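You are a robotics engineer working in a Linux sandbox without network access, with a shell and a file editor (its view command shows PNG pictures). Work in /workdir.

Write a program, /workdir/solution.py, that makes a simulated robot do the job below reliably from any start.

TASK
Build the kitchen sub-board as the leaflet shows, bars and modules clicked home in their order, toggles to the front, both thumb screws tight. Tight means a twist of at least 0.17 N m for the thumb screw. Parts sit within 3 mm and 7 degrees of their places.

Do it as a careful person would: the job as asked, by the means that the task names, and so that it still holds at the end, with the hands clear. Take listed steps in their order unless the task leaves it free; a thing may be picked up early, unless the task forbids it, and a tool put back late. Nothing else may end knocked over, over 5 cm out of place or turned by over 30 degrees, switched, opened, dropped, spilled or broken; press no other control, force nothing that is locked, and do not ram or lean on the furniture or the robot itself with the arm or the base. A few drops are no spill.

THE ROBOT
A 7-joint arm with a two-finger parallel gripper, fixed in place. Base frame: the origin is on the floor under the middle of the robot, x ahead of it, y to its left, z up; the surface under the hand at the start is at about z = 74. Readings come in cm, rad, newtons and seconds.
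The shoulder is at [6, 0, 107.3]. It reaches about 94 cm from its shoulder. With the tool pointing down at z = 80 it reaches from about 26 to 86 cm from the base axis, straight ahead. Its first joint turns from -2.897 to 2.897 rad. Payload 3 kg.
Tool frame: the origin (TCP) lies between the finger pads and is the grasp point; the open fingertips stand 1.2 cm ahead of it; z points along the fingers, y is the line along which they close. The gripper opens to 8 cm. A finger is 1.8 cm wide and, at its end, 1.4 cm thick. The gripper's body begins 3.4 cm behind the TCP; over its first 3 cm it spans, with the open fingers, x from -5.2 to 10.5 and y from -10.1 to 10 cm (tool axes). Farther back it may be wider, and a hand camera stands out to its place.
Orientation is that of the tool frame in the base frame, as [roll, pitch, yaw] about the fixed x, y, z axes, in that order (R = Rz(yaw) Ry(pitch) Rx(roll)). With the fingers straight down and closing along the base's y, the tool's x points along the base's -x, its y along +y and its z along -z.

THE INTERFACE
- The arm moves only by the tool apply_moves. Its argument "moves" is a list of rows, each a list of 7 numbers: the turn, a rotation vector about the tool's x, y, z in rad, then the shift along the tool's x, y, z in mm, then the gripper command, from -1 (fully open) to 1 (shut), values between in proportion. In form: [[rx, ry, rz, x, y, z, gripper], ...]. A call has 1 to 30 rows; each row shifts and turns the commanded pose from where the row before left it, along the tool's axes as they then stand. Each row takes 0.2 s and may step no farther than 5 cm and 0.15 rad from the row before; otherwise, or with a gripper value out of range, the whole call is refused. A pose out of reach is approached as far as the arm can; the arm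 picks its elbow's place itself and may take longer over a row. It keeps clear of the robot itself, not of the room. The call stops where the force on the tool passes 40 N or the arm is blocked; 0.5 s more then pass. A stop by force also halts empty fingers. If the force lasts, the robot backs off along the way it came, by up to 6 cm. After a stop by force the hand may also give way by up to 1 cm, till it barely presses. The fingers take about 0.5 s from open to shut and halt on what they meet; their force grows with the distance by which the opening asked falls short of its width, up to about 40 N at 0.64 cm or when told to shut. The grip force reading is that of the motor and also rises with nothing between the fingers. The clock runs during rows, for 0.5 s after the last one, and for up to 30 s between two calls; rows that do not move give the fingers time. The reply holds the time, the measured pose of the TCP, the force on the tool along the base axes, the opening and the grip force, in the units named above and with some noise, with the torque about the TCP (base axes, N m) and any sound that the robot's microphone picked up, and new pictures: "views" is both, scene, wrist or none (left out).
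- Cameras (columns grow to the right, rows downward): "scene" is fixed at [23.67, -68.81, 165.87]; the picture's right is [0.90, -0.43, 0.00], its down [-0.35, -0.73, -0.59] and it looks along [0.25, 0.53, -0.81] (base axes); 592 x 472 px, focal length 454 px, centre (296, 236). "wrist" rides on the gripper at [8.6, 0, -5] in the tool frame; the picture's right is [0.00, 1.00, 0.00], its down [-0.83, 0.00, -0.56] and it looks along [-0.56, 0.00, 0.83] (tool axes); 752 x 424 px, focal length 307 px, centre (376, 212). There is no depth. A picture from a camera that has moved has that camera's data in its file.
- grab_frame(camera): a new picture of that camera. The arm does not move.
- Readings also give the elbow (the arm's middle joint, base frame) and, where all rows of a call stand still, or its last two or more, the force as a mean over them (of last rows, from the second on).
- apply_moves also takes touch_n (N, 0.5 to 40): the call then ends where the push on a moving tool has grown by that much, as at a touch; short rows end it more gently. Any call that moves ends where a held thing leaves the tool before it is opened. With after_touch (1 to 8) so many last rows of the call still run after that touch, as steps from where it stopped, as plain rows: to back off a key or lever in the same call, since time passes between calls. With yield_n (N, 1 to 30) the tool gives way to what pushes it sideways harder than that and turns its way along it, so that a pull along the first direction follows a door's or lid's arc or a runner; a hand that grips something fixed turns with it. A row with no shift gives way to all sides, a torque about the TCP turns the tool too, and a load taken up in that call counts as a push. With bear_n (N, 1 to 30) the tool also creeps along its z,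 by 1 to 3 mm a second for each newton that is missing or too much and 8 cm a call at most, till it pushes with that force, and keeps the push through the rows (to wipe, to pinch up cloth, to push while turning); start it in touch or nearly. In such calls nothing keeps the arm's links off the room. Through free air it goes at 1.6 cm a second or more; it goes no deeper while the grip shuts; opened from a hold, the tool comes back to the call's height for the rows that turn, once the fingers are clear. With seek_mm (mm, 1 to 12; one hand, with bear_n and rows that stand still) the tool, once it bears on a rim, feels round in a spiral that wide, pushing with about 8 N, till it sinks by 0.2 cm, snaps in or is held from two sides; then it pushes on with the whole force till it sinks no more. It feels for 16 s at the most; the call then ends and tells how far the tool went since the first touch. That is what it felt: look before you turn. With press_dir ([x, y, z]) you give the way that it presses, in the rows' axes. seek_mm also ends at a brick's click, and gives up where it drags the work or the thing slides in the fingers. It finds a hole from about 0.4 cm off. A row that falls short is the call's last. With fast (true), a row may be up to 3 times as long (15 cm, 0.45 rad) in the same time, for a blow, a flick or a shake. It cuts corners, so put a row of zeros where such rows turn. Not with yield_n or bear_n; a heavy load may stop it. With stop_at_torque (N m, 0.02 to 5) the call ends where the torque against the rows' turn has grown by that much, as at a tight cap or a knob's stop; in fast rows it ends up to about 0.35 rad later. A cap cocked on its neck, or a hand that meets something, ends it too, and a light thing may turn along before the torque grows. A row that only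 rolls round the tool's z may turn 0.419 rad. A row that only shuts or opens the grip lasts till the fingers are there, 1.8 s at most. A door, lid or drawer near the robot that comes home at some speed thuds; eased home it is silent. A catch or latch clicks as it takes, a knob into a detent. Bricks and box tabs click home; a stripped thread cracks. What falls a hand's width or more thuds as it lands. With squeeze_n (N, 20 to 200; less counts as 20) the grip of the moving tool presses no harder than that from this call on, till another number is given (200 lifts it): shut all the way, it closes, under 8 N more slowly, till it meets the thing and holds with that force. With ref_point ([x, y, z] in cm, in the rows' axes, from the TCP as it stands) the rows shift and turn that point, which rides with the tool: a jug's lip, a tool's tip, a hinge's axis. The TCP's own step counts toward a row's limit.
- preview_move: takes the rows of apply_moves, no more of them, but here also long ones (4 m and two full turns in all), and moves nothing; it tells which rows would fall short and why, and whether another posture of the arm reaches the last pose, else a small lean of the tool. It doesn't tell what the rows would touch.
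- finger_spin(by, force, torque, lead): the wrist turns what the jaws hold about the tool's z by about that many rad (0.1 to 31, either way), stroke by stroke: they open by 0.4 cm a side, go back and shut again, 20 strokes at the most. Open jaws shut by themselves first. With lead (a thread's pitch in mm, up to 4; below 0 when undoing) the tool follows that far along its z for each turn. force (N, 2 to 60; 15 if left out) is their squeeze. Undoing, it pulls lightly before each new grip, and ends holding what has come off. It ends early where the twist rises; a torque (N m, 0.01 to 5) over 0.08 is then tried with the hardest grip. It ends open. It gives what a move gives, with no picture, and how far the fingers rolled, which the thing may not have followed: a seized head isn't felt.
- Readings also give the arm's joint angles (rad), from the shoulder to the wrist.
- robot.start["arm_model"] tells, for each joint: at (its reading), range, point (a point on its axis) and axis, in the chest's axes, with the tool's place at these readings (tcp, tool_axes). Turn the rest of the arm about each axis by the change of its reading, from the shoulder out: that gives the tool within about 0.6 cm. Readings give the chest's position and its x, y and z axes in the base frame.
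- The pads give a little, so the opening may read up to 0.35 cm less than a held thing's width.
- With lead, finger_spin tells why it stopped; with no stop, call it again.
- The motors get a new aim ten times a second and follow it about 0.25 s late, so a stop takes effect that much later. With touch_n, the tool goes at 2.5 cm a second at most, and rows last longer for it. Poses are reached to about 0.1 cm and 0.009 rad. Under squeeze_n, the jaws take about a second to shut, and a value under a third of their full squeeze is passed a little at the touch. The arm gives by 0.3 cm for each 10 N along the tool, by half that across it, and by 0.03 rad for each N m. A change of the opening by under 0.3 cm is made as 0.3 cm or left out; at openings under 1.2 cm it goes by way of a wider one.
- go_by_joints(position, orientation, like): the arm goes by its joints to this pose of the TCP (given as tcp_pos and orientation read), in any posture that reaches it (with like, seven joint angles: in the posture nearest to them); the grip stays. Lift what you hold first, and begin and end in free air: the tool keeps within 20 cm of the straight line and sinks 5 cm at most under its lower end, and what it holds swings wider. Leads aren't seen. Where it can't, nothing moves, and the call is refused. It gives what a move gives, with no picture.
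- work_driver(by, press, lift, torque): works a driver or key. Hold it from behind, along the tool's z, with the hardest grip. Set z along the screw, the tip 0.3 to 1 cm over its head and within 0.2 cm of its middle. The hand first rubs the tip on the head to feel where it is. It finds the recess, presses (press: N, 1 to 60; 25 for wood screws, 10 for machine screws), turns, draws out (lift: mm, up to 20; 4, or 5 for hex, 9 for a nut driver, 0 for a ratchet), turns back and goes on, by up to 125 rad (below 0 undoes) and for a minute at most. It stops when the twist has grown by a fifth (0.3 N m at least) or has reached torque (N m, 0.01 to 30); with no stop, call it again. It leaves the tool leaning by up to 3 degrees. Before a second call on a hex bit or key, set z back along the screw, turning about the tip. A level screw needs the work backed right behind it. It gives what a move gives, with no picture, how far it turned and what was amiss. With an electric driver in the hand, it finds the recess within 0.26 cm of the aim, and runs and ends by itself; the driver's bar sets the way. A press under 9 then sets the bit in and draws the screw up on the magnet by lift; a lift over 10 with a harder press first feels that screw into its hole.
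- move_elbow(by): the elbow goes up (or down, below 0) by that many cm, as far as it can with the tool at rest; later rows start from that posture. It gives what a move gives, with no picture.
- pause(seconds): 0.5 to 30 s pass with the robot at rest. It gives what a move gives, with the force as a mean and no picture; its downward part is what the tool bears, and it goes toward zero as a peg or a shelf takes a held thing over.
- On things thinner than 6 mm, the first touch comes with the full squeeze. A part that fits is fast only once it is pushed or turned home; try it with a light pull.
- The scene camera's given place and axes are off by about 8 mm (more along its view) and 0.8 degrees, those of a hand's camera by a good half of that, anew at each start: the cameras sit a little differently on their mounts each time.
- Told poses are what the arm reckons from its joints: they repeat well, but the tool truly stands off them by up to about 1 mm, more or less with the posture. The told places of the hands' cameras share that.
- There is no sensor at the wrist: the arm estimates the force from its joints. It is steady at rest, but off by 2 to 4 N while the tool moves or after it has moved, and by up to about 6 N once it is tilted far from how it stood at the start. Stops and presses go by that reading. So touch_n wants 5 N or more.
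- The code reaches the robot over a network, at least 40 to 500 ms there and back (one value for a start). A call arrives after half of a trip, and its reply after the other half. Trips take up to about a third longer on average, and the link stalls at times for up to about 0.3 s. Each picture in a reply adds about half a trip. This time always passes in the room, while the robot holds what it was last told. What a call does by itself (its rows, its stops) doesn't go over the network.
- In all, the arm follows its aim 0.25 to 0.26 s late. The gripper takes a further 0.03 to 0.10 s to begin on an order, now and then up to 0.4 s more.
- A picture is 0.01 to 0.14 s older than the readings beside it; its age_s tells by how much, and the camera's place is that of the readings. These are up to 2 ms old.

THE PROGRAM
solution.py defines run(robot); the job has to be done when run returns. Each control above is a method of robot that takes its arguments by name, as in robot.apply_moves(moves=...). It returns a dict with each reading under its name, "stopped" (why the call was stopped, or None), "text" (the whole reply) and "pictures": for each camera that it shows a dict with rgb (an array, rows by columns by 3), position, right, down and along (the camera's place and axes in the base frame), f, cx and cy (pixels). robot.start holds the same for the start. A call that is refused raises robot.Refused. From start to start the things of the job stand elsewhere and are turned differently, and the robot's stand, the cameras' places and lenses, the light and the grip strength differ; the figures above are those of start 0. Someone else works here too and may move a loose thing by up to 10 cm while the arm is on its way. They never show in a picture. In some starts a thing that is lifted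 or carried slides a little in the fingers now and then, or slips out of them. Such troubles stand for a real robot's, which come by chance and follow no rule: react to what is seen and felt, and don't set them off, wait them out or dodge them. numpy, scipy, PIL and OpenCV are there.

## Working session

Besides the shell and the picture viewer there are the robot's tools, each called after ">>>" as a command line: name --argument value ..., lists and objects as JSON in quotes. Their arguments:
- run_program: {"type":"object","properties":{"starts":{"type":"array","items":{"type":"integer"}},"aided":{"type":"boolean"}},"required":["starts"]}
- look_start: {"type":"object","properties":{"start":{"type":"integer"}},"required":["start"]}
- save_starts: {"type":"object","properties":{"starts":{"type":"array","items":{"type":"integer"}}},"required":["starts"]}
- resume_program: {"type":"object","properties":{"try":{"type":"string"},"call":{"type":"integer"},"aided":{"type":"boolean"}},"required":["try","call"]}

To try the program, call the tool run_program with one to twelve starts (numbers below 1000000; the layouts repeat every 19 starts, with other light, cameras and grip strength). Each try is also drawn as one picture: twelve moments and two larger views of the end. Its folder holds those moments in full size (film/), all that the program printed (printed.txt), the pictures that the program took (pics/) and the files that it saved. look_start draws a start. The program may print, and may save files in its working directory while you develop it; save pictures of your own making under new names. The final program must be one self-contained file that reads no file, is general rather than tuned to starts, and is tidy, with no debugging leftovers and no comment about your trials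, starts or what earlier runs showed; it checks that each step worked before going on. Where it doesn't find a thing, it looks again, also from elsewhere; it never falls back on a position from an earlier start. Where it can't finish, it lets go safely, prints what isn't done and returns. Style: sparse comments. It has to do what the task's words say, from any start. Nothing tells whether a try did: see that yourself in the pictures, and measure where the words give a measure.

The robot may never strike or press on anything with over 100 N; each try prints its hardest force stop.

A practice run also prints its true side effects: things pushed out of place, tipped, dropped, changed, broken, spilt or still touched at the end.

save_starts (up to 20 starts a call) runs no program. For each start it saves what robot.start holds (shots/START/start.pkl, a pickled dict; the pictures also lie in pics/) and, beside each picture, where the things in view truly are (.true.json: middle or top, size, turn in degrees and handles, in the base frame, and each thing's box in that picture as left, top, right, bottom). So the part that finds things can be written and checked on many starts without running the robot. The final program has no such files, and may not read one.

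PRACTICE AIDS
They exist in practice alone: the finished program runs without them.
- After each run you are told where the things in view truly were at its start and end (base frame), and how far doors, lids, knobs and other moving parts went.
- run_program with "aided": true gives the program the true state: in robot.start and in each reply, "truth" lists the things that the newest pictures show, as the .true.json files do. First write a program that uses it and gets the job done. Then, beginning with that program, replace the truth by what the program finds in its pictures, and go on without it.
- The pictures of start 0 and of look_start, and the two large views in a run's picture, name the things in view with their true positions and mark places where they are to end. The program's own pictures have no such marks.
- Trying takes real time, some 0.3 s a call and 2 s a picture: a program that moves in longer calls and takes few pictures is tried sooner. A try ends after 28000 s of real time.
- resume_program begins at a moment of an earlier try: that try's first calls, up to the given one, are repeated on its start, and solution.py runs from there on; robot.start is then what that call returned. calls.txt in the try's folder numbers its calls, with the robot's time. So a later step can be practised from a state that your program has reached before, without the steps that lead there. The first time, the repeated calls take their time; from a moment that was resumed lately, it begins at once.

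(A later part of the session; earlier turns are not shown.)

```bash
cd /workdir/dev; cat e_arm.py
```

```text
# ---------------------------------------------------------------- room for the hand

class Blocks:
    """Oriented boxes, each with the thing it belongs to."""

    def __init__(self, bodies, owners=None):
        parts = [(carry(T, (s.lo + s.hi)[:s.solids] / 2), np.tile(T[:3, :3], (s.solids, 1, 1)),
                  (s.hi - s.lo)[:s.solids] / 2) for s, T in bodies]
        self.centre, self.axes, self.half = (np.concatenate(k) for k in zip(*parts))
        self.owners = [o for (s, _), o in zip(bodies, owners or bodies) for _ in range(s.solids)]

    def placed(self, poses):
        poses = np.asarray(poses).reshape(-1, 4, 4)
        axes = poses[:, None, :3, :3] @ self.axes
        centre = self.centre @ poses[:, :3, :3].transpose(0, 2, 1) + poses[:, None, :3, 3]
        return centre, axes, (np.abs(axes) @ self.half[..., None])[..., 0]

    def heights(self, poses):
        centre, _, extent = self.placed(poses)
        return (centre - extent)[..., 2] - TABLE

    def gaps(self, poses, other, horizon=2.0):
        """For each pose of these boxes, the gap to each of the other boxes (at most `horizon`)."""
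        centre, axes, extent = self.placed(poses)
        other_extent = other.placed(np.eye(4))[2][0]
        out = np.full((len(centre), len(other.centre)), horizon)
        near = np.flatnonzero(((other.centre + other_extent > (centre - extent).min((0, 1)) - horizon)
                               & (other.centre - other_extent < (centre + extent).max((0, 1)) + horizon)).all(1))
        close = np.ones(centre.shape[:2] + near.shape, bool)
        for a in range(3):
            close &= (np.abs(centre[..., a, None] - other.centre[near, a])
                      < extent[..., a, None] + other_extent[near, a] + horizon)
        k, i, j = np.nonzero(close)
        j = near[j]
        R = axes[k, i].transpose(0, 2, 1) @ other.axes[j]
        t = np.einsum('nab,na->nb', axes[k, i], other.centre[j] - centre[k, i])
        a, b, spread = self.half[i], other.half[j], np.abs(R)
        gap = np.maximum((np.abs(t) - a - np.einsum('nab,nb->na', spread, b)).max(1, initial=-99),
                         (np.abs(np.einsum('nab,na->nb', R, t)) - b - np.einsum('nab,na->nb', spread, a)).max(1, initial=-99))
        for m, n in itertools.product(range(3), repeat=2):
            m1, m2, n1, n2 = (m + 1) % 3, (m + 2) % 3, (n + 1) % 3, (n + 2) % 3
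            length = np.hypot(R[:, m1, n], R[:, m2, n])
            apart = (np.abs(t[:, m2] * R[:, m1, n] - t[:, m1] * R[:, m2, n]) - a[:, m1] * spread[:, m2, n]
                     - a[:, m2] * spread[:, m1, n] - b[:, n1] * spread[:, m, n2] - b[:, n2] * spread[:, m, n1])
            gap = np.maximum(gap, np.where(length > 0.05, apart / np.maximum(length, 0.05), -99))
        np.minimum.at(out, (k, j), gap)
        return out

    def distances(self, points):
        local = np.einsum('jab,nja->njb', self.axes, points[:, None] - self.centre)
        return np.linalg.norm(np.maximum(np.abs(local) - self.half, 0), axis=2)


def finger_shape(opening, closed=None):
    """The fingers at that opening, or all the room they sweep as they shut to `closed`."""
    outer, inner = opening / 2, (opening if closed is None else closed) / 2
    return Shape(both(lambda s: [(-0.9, 0.9, inner * s, (outer + 1.42) * s, -0.75, 1.2, OTHER),
                                 (-1.0, 1.0, inner * s, (outer + 2.0) * s, -1.8, -0.75, OTHER),
                                 (-1.05, 1.05, inner * s, (outer + 2.65) * s, -3.5, -1.8, OTHER)]))


CAMERA = pose((8.6, 0, -5), np.array([[0, -0.8272, -0.5619], [1, 0, 0], [0, -0.5619, 0.8272]]))
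PALM = [(Shape([(-2.3, 2.3, -10.2, 10.1, -5.2, -3.4, OTHER), (-3.2, 3.2, -10.4, 10.2, -13, -5.2, OTHER),
                (-5.2, 0, -1.7, 1.7, -8.3, -4.3, OTHER), (2.5, 8, -0.7, 0.7, -10.2, -6.3, OTHER),
                (-4.6, 4.6, -9, 9, -16, -11, OTHER), (-5.2, 5.2, -5.2, 5.2, -28, -16, OTHER)]), np.eye(4)),
        (Shape([(-1.6, 1.6, -1.4, 1.4, -1.4, 1.4, OTHER)]), pose((8.75, 0, -6.3), CAMERA[:3, :3]))]


def hand_blocks(opening, closed=None):
    return Blocks([(finger_shape(opening, closed), np.eye(4))] + PALM)


# ---------------------------------------------------------------- the arm

class Kinematics:
    def __init__(self, start):
        model = start['arm_model']
        chest = pose(start['chest position'], np.array(start['chest axes'], float).T)
        self.zero, self.limits = np.array(model['at']), np.array(model['range'])
        self.points = carry(chest, model['point'])
        self.axes = np.array([unit(chest[:3, :3] @ axis) for axis in model['axis']])
        self.tool = chest @ pose(model['tcp'], rot(rotvec(np.array(model['tool_axes']).T)))
        self.shoulder = self.points[0]

    def forward(self, q):
        """Tool poses, and a point and the axis of each joint, for rows of joint angles."""
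        R, p = np.tile(np.eye(3), (len(q), 1, 1)), np.zeros((len(q), 3))
        points, axes = [], []
        for angle, point, axis in zip((q - self.zero).T, self.points, self.axes):
            points.append(R @ point + p), axes.append(R @ axis)
            R = R @ rot(angle[:, None] * axis)
            p = points[-1] - R @ point
        T = np.tile(np.eye(4), (len(q), 1, 1))
        T[:, :3, :3], T[:, :3, 3] = R, p
        return T @ self.tool, np.stack(points, 1), np.stack(axes, 1)

    def solve(self, goals, seeds, rounds=40):
        """Joint angles for the goals, and how easily each is reached (below 0: not at all)."""
        goals, q = np.asarray(goals), np.array(seeds, float)
        freedom = np.array([1, 1, 0.3, 1, 1, 1, 1])
        for k in range(rounds + 1):
            T, points, axes = self.forward(q)
            error = np.c_[(goals - T)[:, :3, 3] / 40, rotvec(goals[:, :3, :3] @ T[:, :3, :3].transpose(0, 2, 1))]
            size = np.linalg.norm(error, axis=1)
            if k == rounds or size.max() < 2e-4:
                break
            J = np.concatenate([np.cross(axes, T[:, None, :3, 3] - points) / 40, axes], 2) * freedom[:, None]
            square = J.transpose(0, 2, 1) @ J + (2e-4 + 0.05 * size ** 2)[:, None, None] * np.eye(6)
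            step = freedom * (J @ np.linalg.solve(square, error[..., None]))[..., 0]
            q += step / np.maximum(1, np.abs(step).max(1) / 0.4)[:, None]
            q = np.clip(q, self.limits[:, 0], self.limits[:, 1])
            q[:, 3] = np.maximum(q[:, 3], 0.5)
        ease = np.minimum(q - self.limits[:, 0], self.limits[:, 1] - q)
        ease[:, 3] = np.minimum(ease[:, 3], q[:, 3] - 0.5)
        return q, np.where(size < 2e-3, ease.min(1), -1.0)

    def postures(self, goals):
        """The same, from the arm's usual elbow-up posture."""
        goals = np.asarray(goals).reshape(-1, 4, 4)
        wrist = goals[:, :3, 3] - 21 * goals[:, :3, 2] - self.shoulder
        azimuth = np.arctan2(wrist[:, 1], wrist[:, 0])
        axis = np.cross(goals[:, :3, 2], -Z)
        lean = np.arccos(np.clip(-goals[:, 2, 2], -1, 1))
        level = rot(axis / (np.linalg.norm(axis, axis=1)[:, None] + 1e-9) * lean[:, None]) @ goals[:, :3, :3]
        seeds = np.tile([0, 0.3, 0, 1.9, 0, 0.95, 0], (len(goals), 1))
        centre = self.limits[6].mean()
        seeds[:, 0] = azimuth
        seeds[:, 6] = centre + wrap(azimuth - np.arctan2(-level[:, 1, 0], -level[:, 0, 0]) - centre)
        return self.solve(goals, seeds)

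    def limbs(self, q):
        """Centres of balls of about 7 cm radius along the forearm."""
        points = self.forward(q)[1]
        return np.stack([points[:, 3] + (points[:, 4] - points[:, 3]) * k for k in (0, 0.4, 0.7, 1)], 1)


def between(A, B, share):
    return pose(A[:3, 3] + share * (B - A)[:3, 3], A[:3, :3] @ rot(share * rotvec(A[:3, :3].T @ B[:3, :3])))


def line(A, B, step=4.5, turn=0.14):
    n = max(1, int(np.ceil(max(np.linalg.norm((B - A)[:3, 3]) / step, angle_between(A, B) / turn))))
    return [between(A, B, (k + 1) / n) for k in range(n)]


GIVE = 0.02


class Arm:
    """The robot's controls in terms of poses. `aim` is the commanded pose, `T` the measured one.
    While it holds something, the opening stays over `least`."""

    def __init__(self, robot):
        self.robot = robot
        self.model = Kinematics(robot.start)
        self.mount = np.eye(4)
        self.asked, self.least, self.clicks = 8.0, 0.0, 0
        self.read(robot.start)
        self.aim = self.T

    def read(self, reply):
        self.reply = reply
        self.T = pose(reply['tcp_pos'], Rotation.from_euler('xyz', reply['orientation']).as_matrix())
        self.q, self.force = np.array(reply['joint angles']), np.array(reply['wrist_force'])
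        self.width, self.stopped = reply['grip_width'], reply['stopped'] or ''
        self.clicks += any(sound in str(reply.get('heard')) for sound in ('snap', 'click'))
        if reply.get('heard'): note('heard', reply['heard'])  # dev

    def send(self, poses, **options):
        rows, last = [], self.aim
        for T in poses:
            step = inv(last) @ T
            rows.append([float(v) for v in (*rotvec(step[:3, :3]), *(10 * step[:3, 3]), 1 - self.asked / 4)])
            last = T
        first = self.aim
        self.read(self.robot.apply_moves(moves=rows, **options))
        text = self.reply['text']
        if "on the row's line" in text:
            self.aim = min((between(a, b, share) for a, b in zip([first] + poses, poses) for share in np.linspace(0, 1, 9)),
                           key=lambda T: np.linalg.norm((T - self.T)[:3, 3]) + 5 * angle_between(T, self.T))
        elif self.stopped or 'out of reach' in text:
            self.aim = self.T
        elif 'bear_n' in options:
            self.aim = shifted(last, Z * ((self.T - last)[2, 3] - GIVE * options['bear_n']))
        else:
            self.aim = last
        if self.least and (self.width < self.least or 'left the tool' in text):
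            self.least = 0.0
            raise Trouble('it slipped out of the fingers')
        return not self.stopped and 'out of reach' not in text

    def follow(self, poses, step=4.5, turn=0.14, **options):
        """Moves through the poses; False if something stopped it."""
        rows = []
        for T in poses:
            rows += line(rows[-1] if rows else self.aim, T, step, turn)
        return all(self.send(rows[k:k + 30], **options) for k in range(0, len(rows), 30))

    def error(self, T):
        """Shift and turn from the measured pose to `T`."""
        return (T - self.T)[:3, 3], rotvec(T[:3, :3] @ self.T[:3, :3].T)

    def nudge(self, by, **options):
        return self.follow([shifted(self.aim, by)], **options)

    def settle(self, T, within=0.035):
        """Corrects the aim until the measured pose is `T`."""
        for _ in range(5):
            shift, turn = self.error(T)
            if max(np.linalg.norm(shift[:2]), abs(shift[2]) / 3, 5 * np.linalg.norm(turn)) < within:
                break
            gain = 0.6 if np.linalg.norm(shift) < 0.15 else 0.9 if np.linalg.norm(shift) < 0.6 else 1
            aim = pose(self.aim[:3, 3] + gain * shift, rot(gain * turn) @ self.aim[:3, :3])
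            if not self.follow([aim, aim], step=0.3, turn=0.03, touch_n=15):
                break

    def bear(self, force, rows=8, **options):
        """Pushes straight down."""
        self.send([self.aim] * rows, bear_n=force, press_dir=[float(v) for v in -self.aim[2, :3]], **options)

    def jaws(self, opening, **options):
        self.asked = float(np.clip(opening, 0, 8))
        self.send([self.aim] * 2, **options)

    def lift_elbow(self):
        before = self.q.copy(), self.reply['elbow'], self.reply['time_s']  # dev
        self.read(self.robot.move_elbow(by=15))
        note('  elbow', before[0], self.q, before[1], self.reply['elbow'], self.reply['time_s'] - before[2], self.error(self.aim)[0])  # dev

    def spin(self, **options):
        self.least = 0.0
        self.read(self.robot.finger_spin(**options))
        self.aim, self.asked = self.T, self.width
        return self.reply.get('fingers rolled', 0.0)

    def look(self):
        self.send([self.aim] * 2, views='wrist')
        view = View(self.reply['pictures']['wrist'], self.mount, self.T)
        view.opening = self.width
        view.hide_fingers(0.15 if self.mount[:3, 3].any() else 0.7)
        return view


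def aim_camera(target, distance, azimuth, elevation, raised=0.12):
    """The tool pose whose camera looks at the target, which then shows a little above the picture's middle."""
    along = np.array([np.cos(azimuth) * np.cos(elevation), np.sin(azimuth) * np.cos(elevation), -np.sin(elevation)])
    right = np.array([-np.sin(azimuth), np.cos(azimuth), 0])
    axes = np.array([right, np.cross(along, right), along]).T
    return pose(target + distance * (raised * axes[:, 1] - along), axes) @ inv(CAMERA)
```

```bash
cd /workdir/dev; cat f_plan.py g_job.py
```

```text
# ---------------------------------------------------------------- choosing grips

CRUISE, RELEASE, SKIM = 10.8, 0.5, 0.12
LIFT = pose(Z) - np.eye(4)
DOWN = rot(X * np.pi)
Grips = collections.namedtuple('Grips', 'poses costs width')


def clear_grips(shape, poses, costs, width):
    """Of these tool poses in a shape's frame, those at which only the pads will touch it."""
    free = hand_blocks(width + 1.2, width + 0.4).gaps(poses, Blocks([(shape, np.eye(4))]), 0.3).min(1) > 0.15
    return Grips(np.array(poses)[free], np.array(costs)[free], width)


def pinch_grips(shape, pinch):
    """The tool poses that lay both pads flat on a pinch."""
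    lo, hi = np.sort(np.reshape(pinch[:6], (3, 2)), axis=1).T
    across, small = np.eye(3)[pinch[6]], shape.radius < 2.5
    width = float((hi - lo) @ across)
    face = np.prod(hi - lo) / width
    spots = np.array(list(itertools.product(*[
        [(a + b) / 2] if k else np.linspace(a - 0.9, b + 0.9, 21 if small or b - a < 1.5 else 15)
        for a, b, k in zip(lo, hi, across)])))
    pad = np.array(list(itertools.product(np.linspace(-0.84, 0.84, 17), [0], np.linspace(-0.68, 1.13, 17))))
    poses, costs = [], []
    for quarter, turn, side in itertools.product(range(4), (0, 15, 30, 35, 45, 55, 60, 75), (-1, 1)):
        ahead = rot(across * np.radians(90 * quarter + turn)) @ np.roll(across, 1)
        R = np.c_[np.cross(side * across, ahead), side * across, ahead]
        points = spots[:, None] + pad @ R.T
        touching = ((points > lo) & (points < hi)).all(2)
        area = 3.5 * touching.mean(1)
        centre = touching @ pad / np.maximum(touching.sum(1), 1)[:, None]
        lever = np.linalg.norm(np.cross(spots + centre @ R.T - shape.middle, across), axis=1)
        cost = 2.5 * np.exp(-area / min(1, face / 2)) + 0.1 * lever + 0.1 * (turn % 15 > 0)
        cost += 0.4 * np.abs(centre[:, 0]) + 0.1 * np.abs(centre[:, 2] - 0.2)
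        for k in np.flatnonzero(area > min(0.25 if small else 0.6, 0.35 * face)):
            poses.append(pose(spots[k], R)), costs.append(cost[k])
    return clear_grips(shape, poses, costs, width)


@functools.lru_cache(None)
def grips_of(kind):
    return [pinch_grips(kind.shape, pinch) for pinch in kind.pinches]


def rough_grips(thing):
    """Holds with level jaws across any part of a thing that does not taper; it may turn as they shut."""
    shape, n, cell = thing.shape, int(thing.shape.radius / 0.37) + 5, 0.37
    points = np.mgrid[tuple(slice(a + 0.02, b, 0.17) for a, b in zip(shape.low, shape.high))].reshape(3, -1).T
    points = points[shape.colour_at(points) >= 0] - shape.middle
    found = collections.defaultdict(list)
    for turn, lean in itertools.product(np.arange(24) * np.pi / 12, (-0.6, -0.3, 0, 0.3, 0.6)):
        R = thing.T[:3, :3].T @ rot(Z * turn) @ rot(Y * lean) @ DOWN
        x, y, z = (points @ R).T
        sides = np.full((2, 2 * n + 1, 2 * n + 1), -99.0)
        for side, sign in zip(sides, (1, -1)):
            np.maximum.at(side, tuple(np.round(np.array([x, z - 0.25]) / cell).astype(int) + n), sign * y)
        cover = ndimage.uniform_filter((sides[0] > -99) * 1.0, 5)
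        sides = ndimage.maximum_filter(sides, (1, 5, 5))
        width = sides.sum(0) + 0.1
        taper = width - ndimage.minimum_filter(width, 3)
        for i, j in np.argwhere((cover > 0.3) & (width > 0.7) & (width < 6.5) & (taper < 0.35)):
            spot = np.array([(i - n) * cell, (sides[0, i, j] - sides[1, i, j]) / 2, (j - n) * cell])
            cost = 2 * (1 - cover[i, j]) + 3 * taper[i, j] + 0.2 * abs(spot[0]) + 2 * (1 - np.abs(R[:, 1]).max())
            found[np.ceil(width[i, j] / 0.3) * 0.3].append((pose(shape.middle + R @ spot, R), cost))
    return [clear_grips(shape, *zip(*options), width) for width, options in found.items()]


def tilts(poses):
    return np.arccos(np.clip(-poses[:, 2, 2], -1, 1))


def table_room(poses, width):
    heights = hand_blocks(width + 1.2).heights(poses)
    return np.minimum(heights[:, :6].min(1, initial=9), heights[:, 6:].min(1, initial=9) - 0.3)


def table_cost(poses, width, least=SKIM):
    """The cost of these tool poses over a bare table."""
    cost = np.full(len(poses), np.inf)
    fair = np.flatnonzero((tilts(poses) < 1.1) & (np.abs(poses[:, 2, 1]) < 0.72))
    room = table_room(poses[fair], width)
    lean = 0.5 * tilts(poses[fair]) ** 2 + 2 * np.abs(poses[fair, 2, 1])
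    cost[fair] = np.where(room > least, lean + 2 * np.maximum(0.35 - room, 0) + 8 * np.maximum(SKIM - room, 0), np.inf)
    return cost


def landing_cost(poses, width):
    """The same for setting down, where a thing may be let go a hair above the table."""
    return table_cost(poses, width, -0.2)


class Rest:
    """A way to rest on the table: how often a thing must then be set down anew until it stands upright,
    and a few grips (tool poses and widths) that lead on."""

    def __init__(self, T):
        self.T, self.steps, self.onward = shifted(T, Z * TABLE), 0 if T[2, 2] > 0.99 else 9, []


@functools.lru_cache(None)
def rests_of(kind):
    rests = [Rest(T) for T in kind.rests()]
    landings = {rest: [landing_cost(rest.T @ g.poses, g.width) for g in grips_of(kind)] for rest in rests}
    if kind is SCREW:
        for rest in (rest for rest in rests if rest.steps == 0):
            landings[rest] = [np.where((tilts(g.poses) < FITS[kind].lean) & (g.width > 1), 3 * tilts(g.poses), np.inf)
                              for g in grips_of(kind)]
    for steps in range(3):
        goals = [rest for rest in rests if rest.steps == steps]
        for rest in (rest for rest in rests if goals and rest.steps == 9):
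            options = {}
            for S, (k, g) in itertools.product(kind.same, enumerate(grips_of(kind))):
                cost = g.costs + table_cost(rest.T @ S @ g.poses, g.width) + np.min([landings[goal][k] for goal in goals], 0)
                for j in np.argsort(-cost)[np.isinf(cost).sum():]:
                    T = rest.T @ S @ g.poses[j]
                    key = tuple(np.round(T[:3, :3].ravel(), 1))
                    if cost[j] < options.get(key, (np.inf,))[0]:
                        options[key] = cost[j], shifted(T, -Z * TABLE), g.width
            rest.onward = [option[1:] for option in sorted(options.values(), key=lambda o: o[0])[:4]]
            rest.steps = steps + 1 if options else 9
    # A screw stands only in a hole.
    return [rest for rest in rests if rest.steps < 9 and not (kind is SCREW and rest.steps == 0)]


class Move:
    """Take the thing, which lies at `source`, by the tool pose `grip` in its frame."""

    def __init__(self, thing, source, grip, width, opening):
        self.thing, self.source, self.grip, self.width, self.opening = thing, source, grip, width, opening
        self.final, self.rough, self.blockers, self.shun = False, False, [], None


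class Planner:
    def __init__(self, model, things):
        self.model, self.things = model, things
        self.spots = np.zeros((0, 3))

    def obstacles(self, *apart):
        rest = [thing for thing in self.things if thing not in apart]
        return Blocks([thing.body for thing in rest], rest)

    def gaps(self, poses, opening, width, blocks):
        """The gaps to all blocks while the hand comes straight down to each pose and shuts."""
        hand, gaps = hand_blocks(opening, width), np.inf
        for height in (0, 1.5, 4, 8):
            gaps = np.minimum(gaps, hand.gaps(poses + height * LIFT, blocks, 0.8))
        return gaps

    def passes(self, poses, opening, body):
        """Whether the open hand can go straight up from each pose without brushing what it held."""
        hand, own = hand_blocks(opening), Blocks([body])
        return np.all([hand.gaps(poses + height * LIFT, own, 0.3).min(1) > 0.12 for height in (0.8, 2, 4)], 0)

    def reach_cost(self, poses):
        q, ease = self.model.postures(poses)
        leaflet = Blocks([thing.body for thing in self.things if thing.kind is LEAFLET])
        room = leaflet.distances(self.model.limbs(q).reshape(-1, 3)).reshape(len(q), -1).min(1)
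        cost = np.where((ease > 0.08) & (room > 8), 2 * np.maximum(0.35 - ease, 0), np.inf)
        fair = np.flatnonzero(np.isfinite(cost))
        if len(fair):
            cost[fair[self.model.solve(poses[fair] + CRUISE * LIFT, q[fair], 20)[1] < 0.04]] = np.inf
        return cost

    def ranked(self, thing, price, rough):
        """Batches of the ways to take a thing, cheapest first; `price` adds what the grips cost later on."""
        batches = []
        ways = ([np.eye(4)], rough_grips(thing)) if rough else (thing.kind.same, grips_of(thing.kind))
        for S, grips in itertools.product(*ways):
            source = thing.T @ S
            cost = grips.costs + table_cost(source @ grips.poses, grips.width)
            ids = np.flatnonzero(np.isfinite(cost))
            if len(ids):
                cost = cost[ids] + price(grips.poses[ids], grips.width)
                order = np.argsort(cost)[:np.isfinite(cost).sum()]
                batches += [(cost[k], source, grips.poses[ids[k]], grips.width)
                            for k in np.array_split(order, len(order) // 150 + 1) if len(k)]
        return sorted(batches, key=lambda batch: batch[0][0])

    def best(self, thing, price, fits=None, blocked=False, rough=False):
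        """The cheapest way to take a thing. With `blocked`, loose things may be in the way at a cost."""
        blocks, least, best = self.obstacles(thing), np.inf, None
        loose = np.array([blocked and not o.fitted and o.kind in LOOSE[:-1] for o in blocks.owners])
        for cost, source, grips, width in self.ranked(thing, price, rough):
            if cost[0] >= least:
                break
            if fits:
                cost = cost + fits(grips, width)
            for margin, extra in ((1.2, 0.0), (0.7, 0.6)):
                ids = np.flatnonzero(cost + extra < least)
                if not len(ids):
                    continue
                poses = source @ grips[ids]
                gaps = self.gaps(poses, width + margin, width, blocks)
                room = gaps[:, ~loose].min(1) * self.passes(poses, width + margin, thing.body)
                hits = [{blocks.owners[j] for j in np.flatnonzero(loose & (row < 0.3))} for row in gaps]
                total = np.where(room > 0.15, cost[ids] + extra + np.maximum(0.7 - room, 0) * 1.5, np.inf)
                total += [sum(2 + o.shape.radius / 4 for o in hit) for hit in hits]
                fair = np.flatnonzero(total < least)
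                if len(fair):
                    total = total[fair] + self.reach_cost(poses[fair])
                    if total.min() < least:
                        least, k = total.min(), fair[total.argmin()]
                        best = Move(thing, source, grips[ids[k]], width, width + margin)
                        best.blockers, best.rough = sorted(hits[k], key=self.things.index), rough
        return best

    def fit_cost(self, thing, poses, width):
        """The cost of these tool poses for letting go of a thing at its place."""
        room = self.gaps(poses, width + RELEASE, width, self.obstacles(thing)).min(1)
        cost = np.where(room > 0, 3 * np.maximum(0.3 - room, 0), np.inf)
        if np.isfinite(cost).any():
            cost[room > 0] += self.reach_cost(poses[room > 0])
        return cost

    def direct(self, thing, goal):
        """A move that brings a thing to its place in one go, with the camera over the free end of the rail."""
        def price(grips, _):
            poses = goal @ grips
            side = 0.2 * (1 - poses[:, :3, 0] @ goal[:3, 0]) * (thing.shape.high[1] > 2)
            return np.where(tilts(poses) < FITS[thing.kind].lean, tilts(poses) + side, np.inf)

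        move = self.best(thing, price, lambda grips, width: self.fit_cost(thing, goal @ grips, width))
        if move:
            move.final = True
        return move

    def rest_costs(self, kind, grips, width):
        return np.array([landing_cost(rest.T @ grips, width) + 4 * rest.steps for rest in rests_of(kind)])

    def free_spots(self, thing, shun):
        blocks = self.obstacles(thing)
        tops = blocks.centre[:, 2] + blocks.placed(np.eye(4))[2][0, :, 2] - TABLE
        spots, edge = self.spots[:, :2], self.spots[:, 2]
        points = np.c_[spots, np.full(len(spots), TABLE)]
        apart = np.minimum(blocks.distances(points + Z), blocks.distances(points + 3 * Z)) - thing.shape.radius
        crowd = (np.maximum(np.clip(2.5 * tops, 5, 13) - apart, 0)).max(1)
        radius = np.linalg.norm(spots - self.model.shoulder[:2], axis=1)
        cost = 0.4 * crowd + 0.1 * np.maximum(np.abs(radius - 56) - 10, 0) + 0.1 * np.maximum(14 - edge, 0)
        cost += 0.03 * np.linalg.norm(points - thing.middle, axis=1)
        if shun is not None:
            cost += 0.3 * np.maximum(22 - np.linalg.norm(points - shun, axis=1), 0)
        cost[(apart.min(1) < 1) | (edge < thing.shape.radius + 3)] = np.inf
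        best = np.argsort(cost)[:min(40, np.isfinite(cost).sum())]
        return points[best], cost[best]

    def resting_place(self, move, hold):
        """Where to set a thing down, as nearly upright as the hold allows and handy for the next grip."""
        thing, grip = move.thing, inv(hold)
        points, spot_costs = self.free_spots(thing, move.shun)
        if not len(points):
            return None
        frames = np.array([flat(*point, turn) for point in points for turn in np.arange(16) * np.pi / 8])
        blocks, costs = self.obstacles(thing), self.rest_costs(thing.kind, grip[None], move.width)[:, 0]
        rests = [] if move.rough else [rests_of(thing.kind)[k] for k in np.argsort(costs)[:np.isfinite(costs).sum()]]

        def hand_cost(poses, width):
            room = self.gaps(poses, width + 1.2, width, blocks).min(1)
            return np.where(room > 0.2, 3 * (0.8 - room) + self.reach_cost(poses), np.inf)

        for rest in rests + [Rest(thing.kind.resting(move.source[2, :3]))]:
            goals = frames @ shifted(rest.T, Z * (max(0, SKIM - table_room(rest.T @ grip, move.width)[0]) - TABLE))
            poses = goals @ grip
            outward = poses[:, :2, 3] - self.model.shoulder[:2]
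            outward /= np.linalg.norm(outward, axis=1)[:, None]
            cost = np.repeat(spot_costs, 16) + hand_cost(poses, move.width)
            cost += ((0.3 * poses[:, :2, 0] - 0.5 * poses[:, :2, 2]) * outward).sum(1)
            fair = np.argsort(cost)[:min(200, np.isfinite(cost).sum())]
            if len(fair):
                onward = np.min([hand_cost(frames[fair] @ T, w) for T, w in rest.onward] + [np.full(len(fair), 6)], 0)
                return goals[fair[(cost[fair] + onward).argmin()]]
        return None

    def aside(self, thing):
        """A move that takes a thing to set it down elsewhere, or first whatever is in the way of that."""
        def price(grips, width):
            return self.rest_costs(thing.kind, grips, width).min(0)

        shun = None
        for _ in range(4):
            move = (self.best(thing, price) or self.best(thing, price, blocked=True)
                    or self.best(thing, lambda *_: 0, blocked=True, rough=True))
            if not move:
                break
            if not move.blockers:
                move.shun = shun
                return move if self.resting_place(move, inv(move.grip)) is not None else None
            shun, thing = thing.middle, move.blockers[0]
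        return None


# ---------------------------------------------------------------- knowing the bench

# Where the camera looks in the case's frame (x, y), from which side and how steeply (degrees), and from how far.
HIGH_VIEWS = [(0, 3, 90, 75), (20, 0, 90, 75), (38, 0, 90, 75), (27, 0, 160, 60), (0, 5, 160, 55), (-24, 5, 160, 55),
              (-44, 5, 160, 62), (-42, 2, 90, 75), (-22, 2, 90, 75), (-38, 5, 30, 80), (-24, 5, 20, 58),
              (0, 5, 20, 55), (27, 0, 20, 62), (-26, -5, -70, 65)]
CLOSE_VIEWS = [(0, -1, 90, 60, 22), (-3, -3, 170, 55, 24), (0, -3, 90, 85, 26), (3, -3, 10, 55, 24), (0, -2, 90, 42, 30)]


class Bench:
    """The arm, what is known of the things around it, and the ways to get about and look."""

    def __init__(self, robot):
        self.arm = Arm(robot)
        self.things = []
        self.planner = Planner(self.arm.model, self.things)
        self.case = self.held = self.hold = None

    def scene(self, *apart):
        return [thing.body for thing in self.things if thing not in apart]

    def loose(self, *kinds):
        return [thing for thing in self.things if thing.kind in (kinds or LOOSE) and not thing.fitted]

    def missing(self, kind):
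        return kind.count - sum(thing.kind is kind for thing in self.things)

    def move_case(self, T):
        change = T @ inv(self.case.T)
        for thing in self.things:
            if thing.fitted:
                thing.T = change @ thing.T

    # ------------------------------------------------------------ getting about

    def load(self):
        """The hand and what it holds."""
        bodies = [(finger_shape(max(self.arm.width, self.arm.asked)), np.eye(4))] + PALM
        return Blocks(bodies + ([(self.held.shape, self.hold)] if self.held else []))

    def raised(self, T, height=CRUISE):
        return shifted(T, Z * max(0.0, height - self.load().heights(T).min()))

    def route(self, stops, height):
        """Poses that lead by the joints from over here to over the last stop; None if that way is not free."""
        model = self.arm.model
        here, stops = self.raised(self.arm.aim, height), [self.raised(T, height) for T in stops]
        q, ease = model.postures(stops)
        if ease.min() < 0.03:
            return None
        q = np.vstack([model.solve([here], [self.arm.q])[0], q])
        q = np.vstack([np.linspace(a, b, int(np.abs(b - a).max() / 0.08) + 2)[1:] for a, b in zip(q, q[1:])])
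        path = [here] + [self.raised(T, height) for T in model.forward(q)[0][:-1]] + stops[-1:]
        room = self.load().gaps(path, self.planner.obstacles(self.held), 2).min(1)
        tall = Blocks([thing.body for thing in self.things if thing.kind in (LEAFLET, CASE)])
        limbs = tall.distances(model.limbs(q).reshape(-1, 3)).reshape(len(q), -1).min(1)
        free = room.min() > min(1.2, max(room[[0, -1]].min() - 0.2, 0.1)) and limbs.min() > min(8, limbs[0] - 0.5)
        return path if free else None

    def way(self, goal):
        middle = between(self.arm.aim, goal, 0.5)
        inward = unit((self.arm.model.shoulder - middle[:3, 3]) * (1, 1, 0))
        routes = (self.route([shifted(middle, via * inward)] * (via > 0) + [goal], height)
                  for height, via in itertools.product((CRUISE, 14, 18, 23, 29), (0, 8, 16)))
        return next((path for path in routes if path), None)

    def travel(self, goal):
        """Goes up, across and down to a pose."""
        arm, path = self.arm, self.way(goal)
        if not path:
            raise Trouble('there is no free way')
        for leg in (path[:1], path[1:], [goal]):
            if any(np.abs(T - arm.aim).max() > 0.01 for T in leg) and not arm.follow(leg) and arm.stopped:
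                raise Trouble('the arm was stopped on its way')
            if abs(arm.q[2]) > 0.4 and not self.held:
                arm.lift_elbow()
        if np.linalg.norm(arm.error(goal)[0]) > 1.5 or angle_between(goal, arm.T) > 0.1:
            raise Trouble('the arm fell short')

    # ------------------------------------------------------------ looking round

    def within_reach(self, T):
        for _ in range(12):
            if self.arm.model.postures(T)[1][0] > 0.12:
                return T
            outward = (T[:3, 3] - self.arm.model.shoulder) * (1, 1, 0)
            T = shifted(T, unit(outward) * (2 if np.linalg.norm(outward) < 50 else -2))
        return None

    def glance(self, point, azimuth, elevation, distance, height=CRUISE + 1):
        """A list of the picture of a point from that side, taken from farther off if need be; empty if there is no room."""
        for extra in (0, 6, 14):
            T = self.within_reach(self.raised(aim_camera(point, distance + extra, azimuth, elevation), height))
            if T is not None and self.load().gaps(T, self.planner.obstacles(), 3).min() > 2.5 and self.way(T):
                self.travel(T)
                return [self.arm.look()]
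        return []

    def tour(self, stations):
        views = []
        for x, y, side, steep, *distance in stations:
            side, steep = heading(self.case.T[:, 0]) + np.radians(side), np.radians(steep)
            if distance:
                views += self.glance(carry(self.case.T, (x, y, 2)), side, steep, distance[0])
            else:
                views += self.glance(carry(self.case.T, (x, y, 0)), side, steep, 38 / np.sin(steep), 30.3)
        return views

    def circle(self, point):
        """Pictures of a spot from all round."""
        outward, views = heading(point - self.arm.model.shoulder), []
        for side, steep in ((-125, 62), (-65, 56), (0, 62), (0, 84), (65, 56), (125, 62)):
            views += self.glance(point, outward + np.radians(side), np.radians(steep), 28)
        return views

    def find_case(self):
        arm = self.arm
        arm.follow([self.raised(arm.aim, 32)])
        views = [View(arm.robot.start['pictures']['scene'], np.eye(4))]
        for azimuth in (0, 0.8, -0.8, 1.6, -1.6, None):
            guesses = Plan(views, pose((35, 10, TABLE)), (70, 85), 0.4).guesses(CASE, np.eye(4), 1)
            if guesses:
                self.case = Thing(CASE, refine(CASE.shape, guesses[0][1], views[-1:], reaches=(5, 3, 2))[0])
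                self.case.fitted = True
                return self.things.append(self.case)
            if azimuth is not None:
                arm.follow([aim_camera(rot(Z * azimuth) @ (58, 0, TABLE), 50, azimuth, 1.1)])
                views.append(arm.look())
        raise Trouble('the case is not in sight')

    def survey(self):
        """Finds the case, the leaflet and the parts, and the hand camera's true place on the way."""
        arm = self.arm
        self.find_case()
        case, high = self.case, self.tour(HIGH_VIEWS)
        far = views_of(high, case.T[:3, 3], 5)
        guesses = Plan(far, case.T, (22, 18), 0.3).guesses(CASE, np.eye(4), 1)
        case.T = calibrate(guesses[0][1] if guesses else case.T, far, arm.mount, (10, 7, 4, 2))[0]
        leaflet, support = find_leaflet(case.T, high)
        if support < 0.4:
            raise Trouble('the leaflet is not in sight')
        self.things.append(Thing(LEAFLET, leaflet))
        close = self.tour(CLOSE_VIEWS)
        case.T, support = calibrate(case.T, far + close, arm.mount, (5, 3, 1.5, 1.5))
        note('case', support, case.T[:3, 3], arm.mount[:3, 3], len(high), len(close))  # dev
        if support < 0.45:
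            raise Trouble('the case could not be measured')
        for view in high + close:
            view.hide_fingers(0.15)
        plan = self.whole_plan(high + close)
        self.planner.spots = plan.spots()
        self.look_for(plan)
        perched = [t.T for t in self.loose(SCREW) if t.shape.lowest(t.T) > TABLE + 0.4]
        block = find_block(perched, plan.views, self.scene())[0]
        if block is not None:
            self.things.append(Thing(BLOCK, block))
        note('found', len(self.things), np.array([t.merit for t in self.things]))  # dev

    def whole_plan(self, views):
        return Plan(views, self.case.T @ pose((-5, 3, 0)), (70, 36), 0.2)

    def look_for(self, plan):
        """Looks for the missing parts on the table."""
        off = ~ndimage.binary_dilation(plan.table(), iterations=8)
        for kind in filter(self.missing, LOOSE):
            for merit, T in search(kind, plan, self.scene(), self.missing(kind), off):
                self.add(kind, T, merit, plan.views)

    def add(self, kind, T, merit, views):
        if kind.alike is not None:
            T = facing(kind, T, views, self.scene())[0]
        self.things.append(Thing(kind, T, merit))
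        if len(views) < 10: note('add', kind.name, merit, self.things[-1].middle, T[2, :3])  # dev

    def take_stock(self, point):
        """Checks the things around a point and finds those that are missing, there or anywhere."""
        for wide in (False, True):
            views = self.tour(HIGH_VIEWS) if wide else self.circle(point)
            stock_dump(self, views, point)  # dev
            for thing in self.loose():
                if wide or np.linalg.norm(thing.middle - point) < 18:
                    merit, T = appraise(thing.kind, thing.T, views, self.scene(thing))
                    if merit > max(0.28, 0.75 * thing.merit):
                        thing.T = T
                    else:
                        note('doubt', thing.kind.name, merit, thing.merit)  # dev
                        self.things.remove(thing)
            self.look_for(self.whole_plan(views) if wide else Plan(views, pose((*point[:2], TABLE)), (26, 26), 0.2))
            if not any(map(self.missing, LOOSE)):
                break
```

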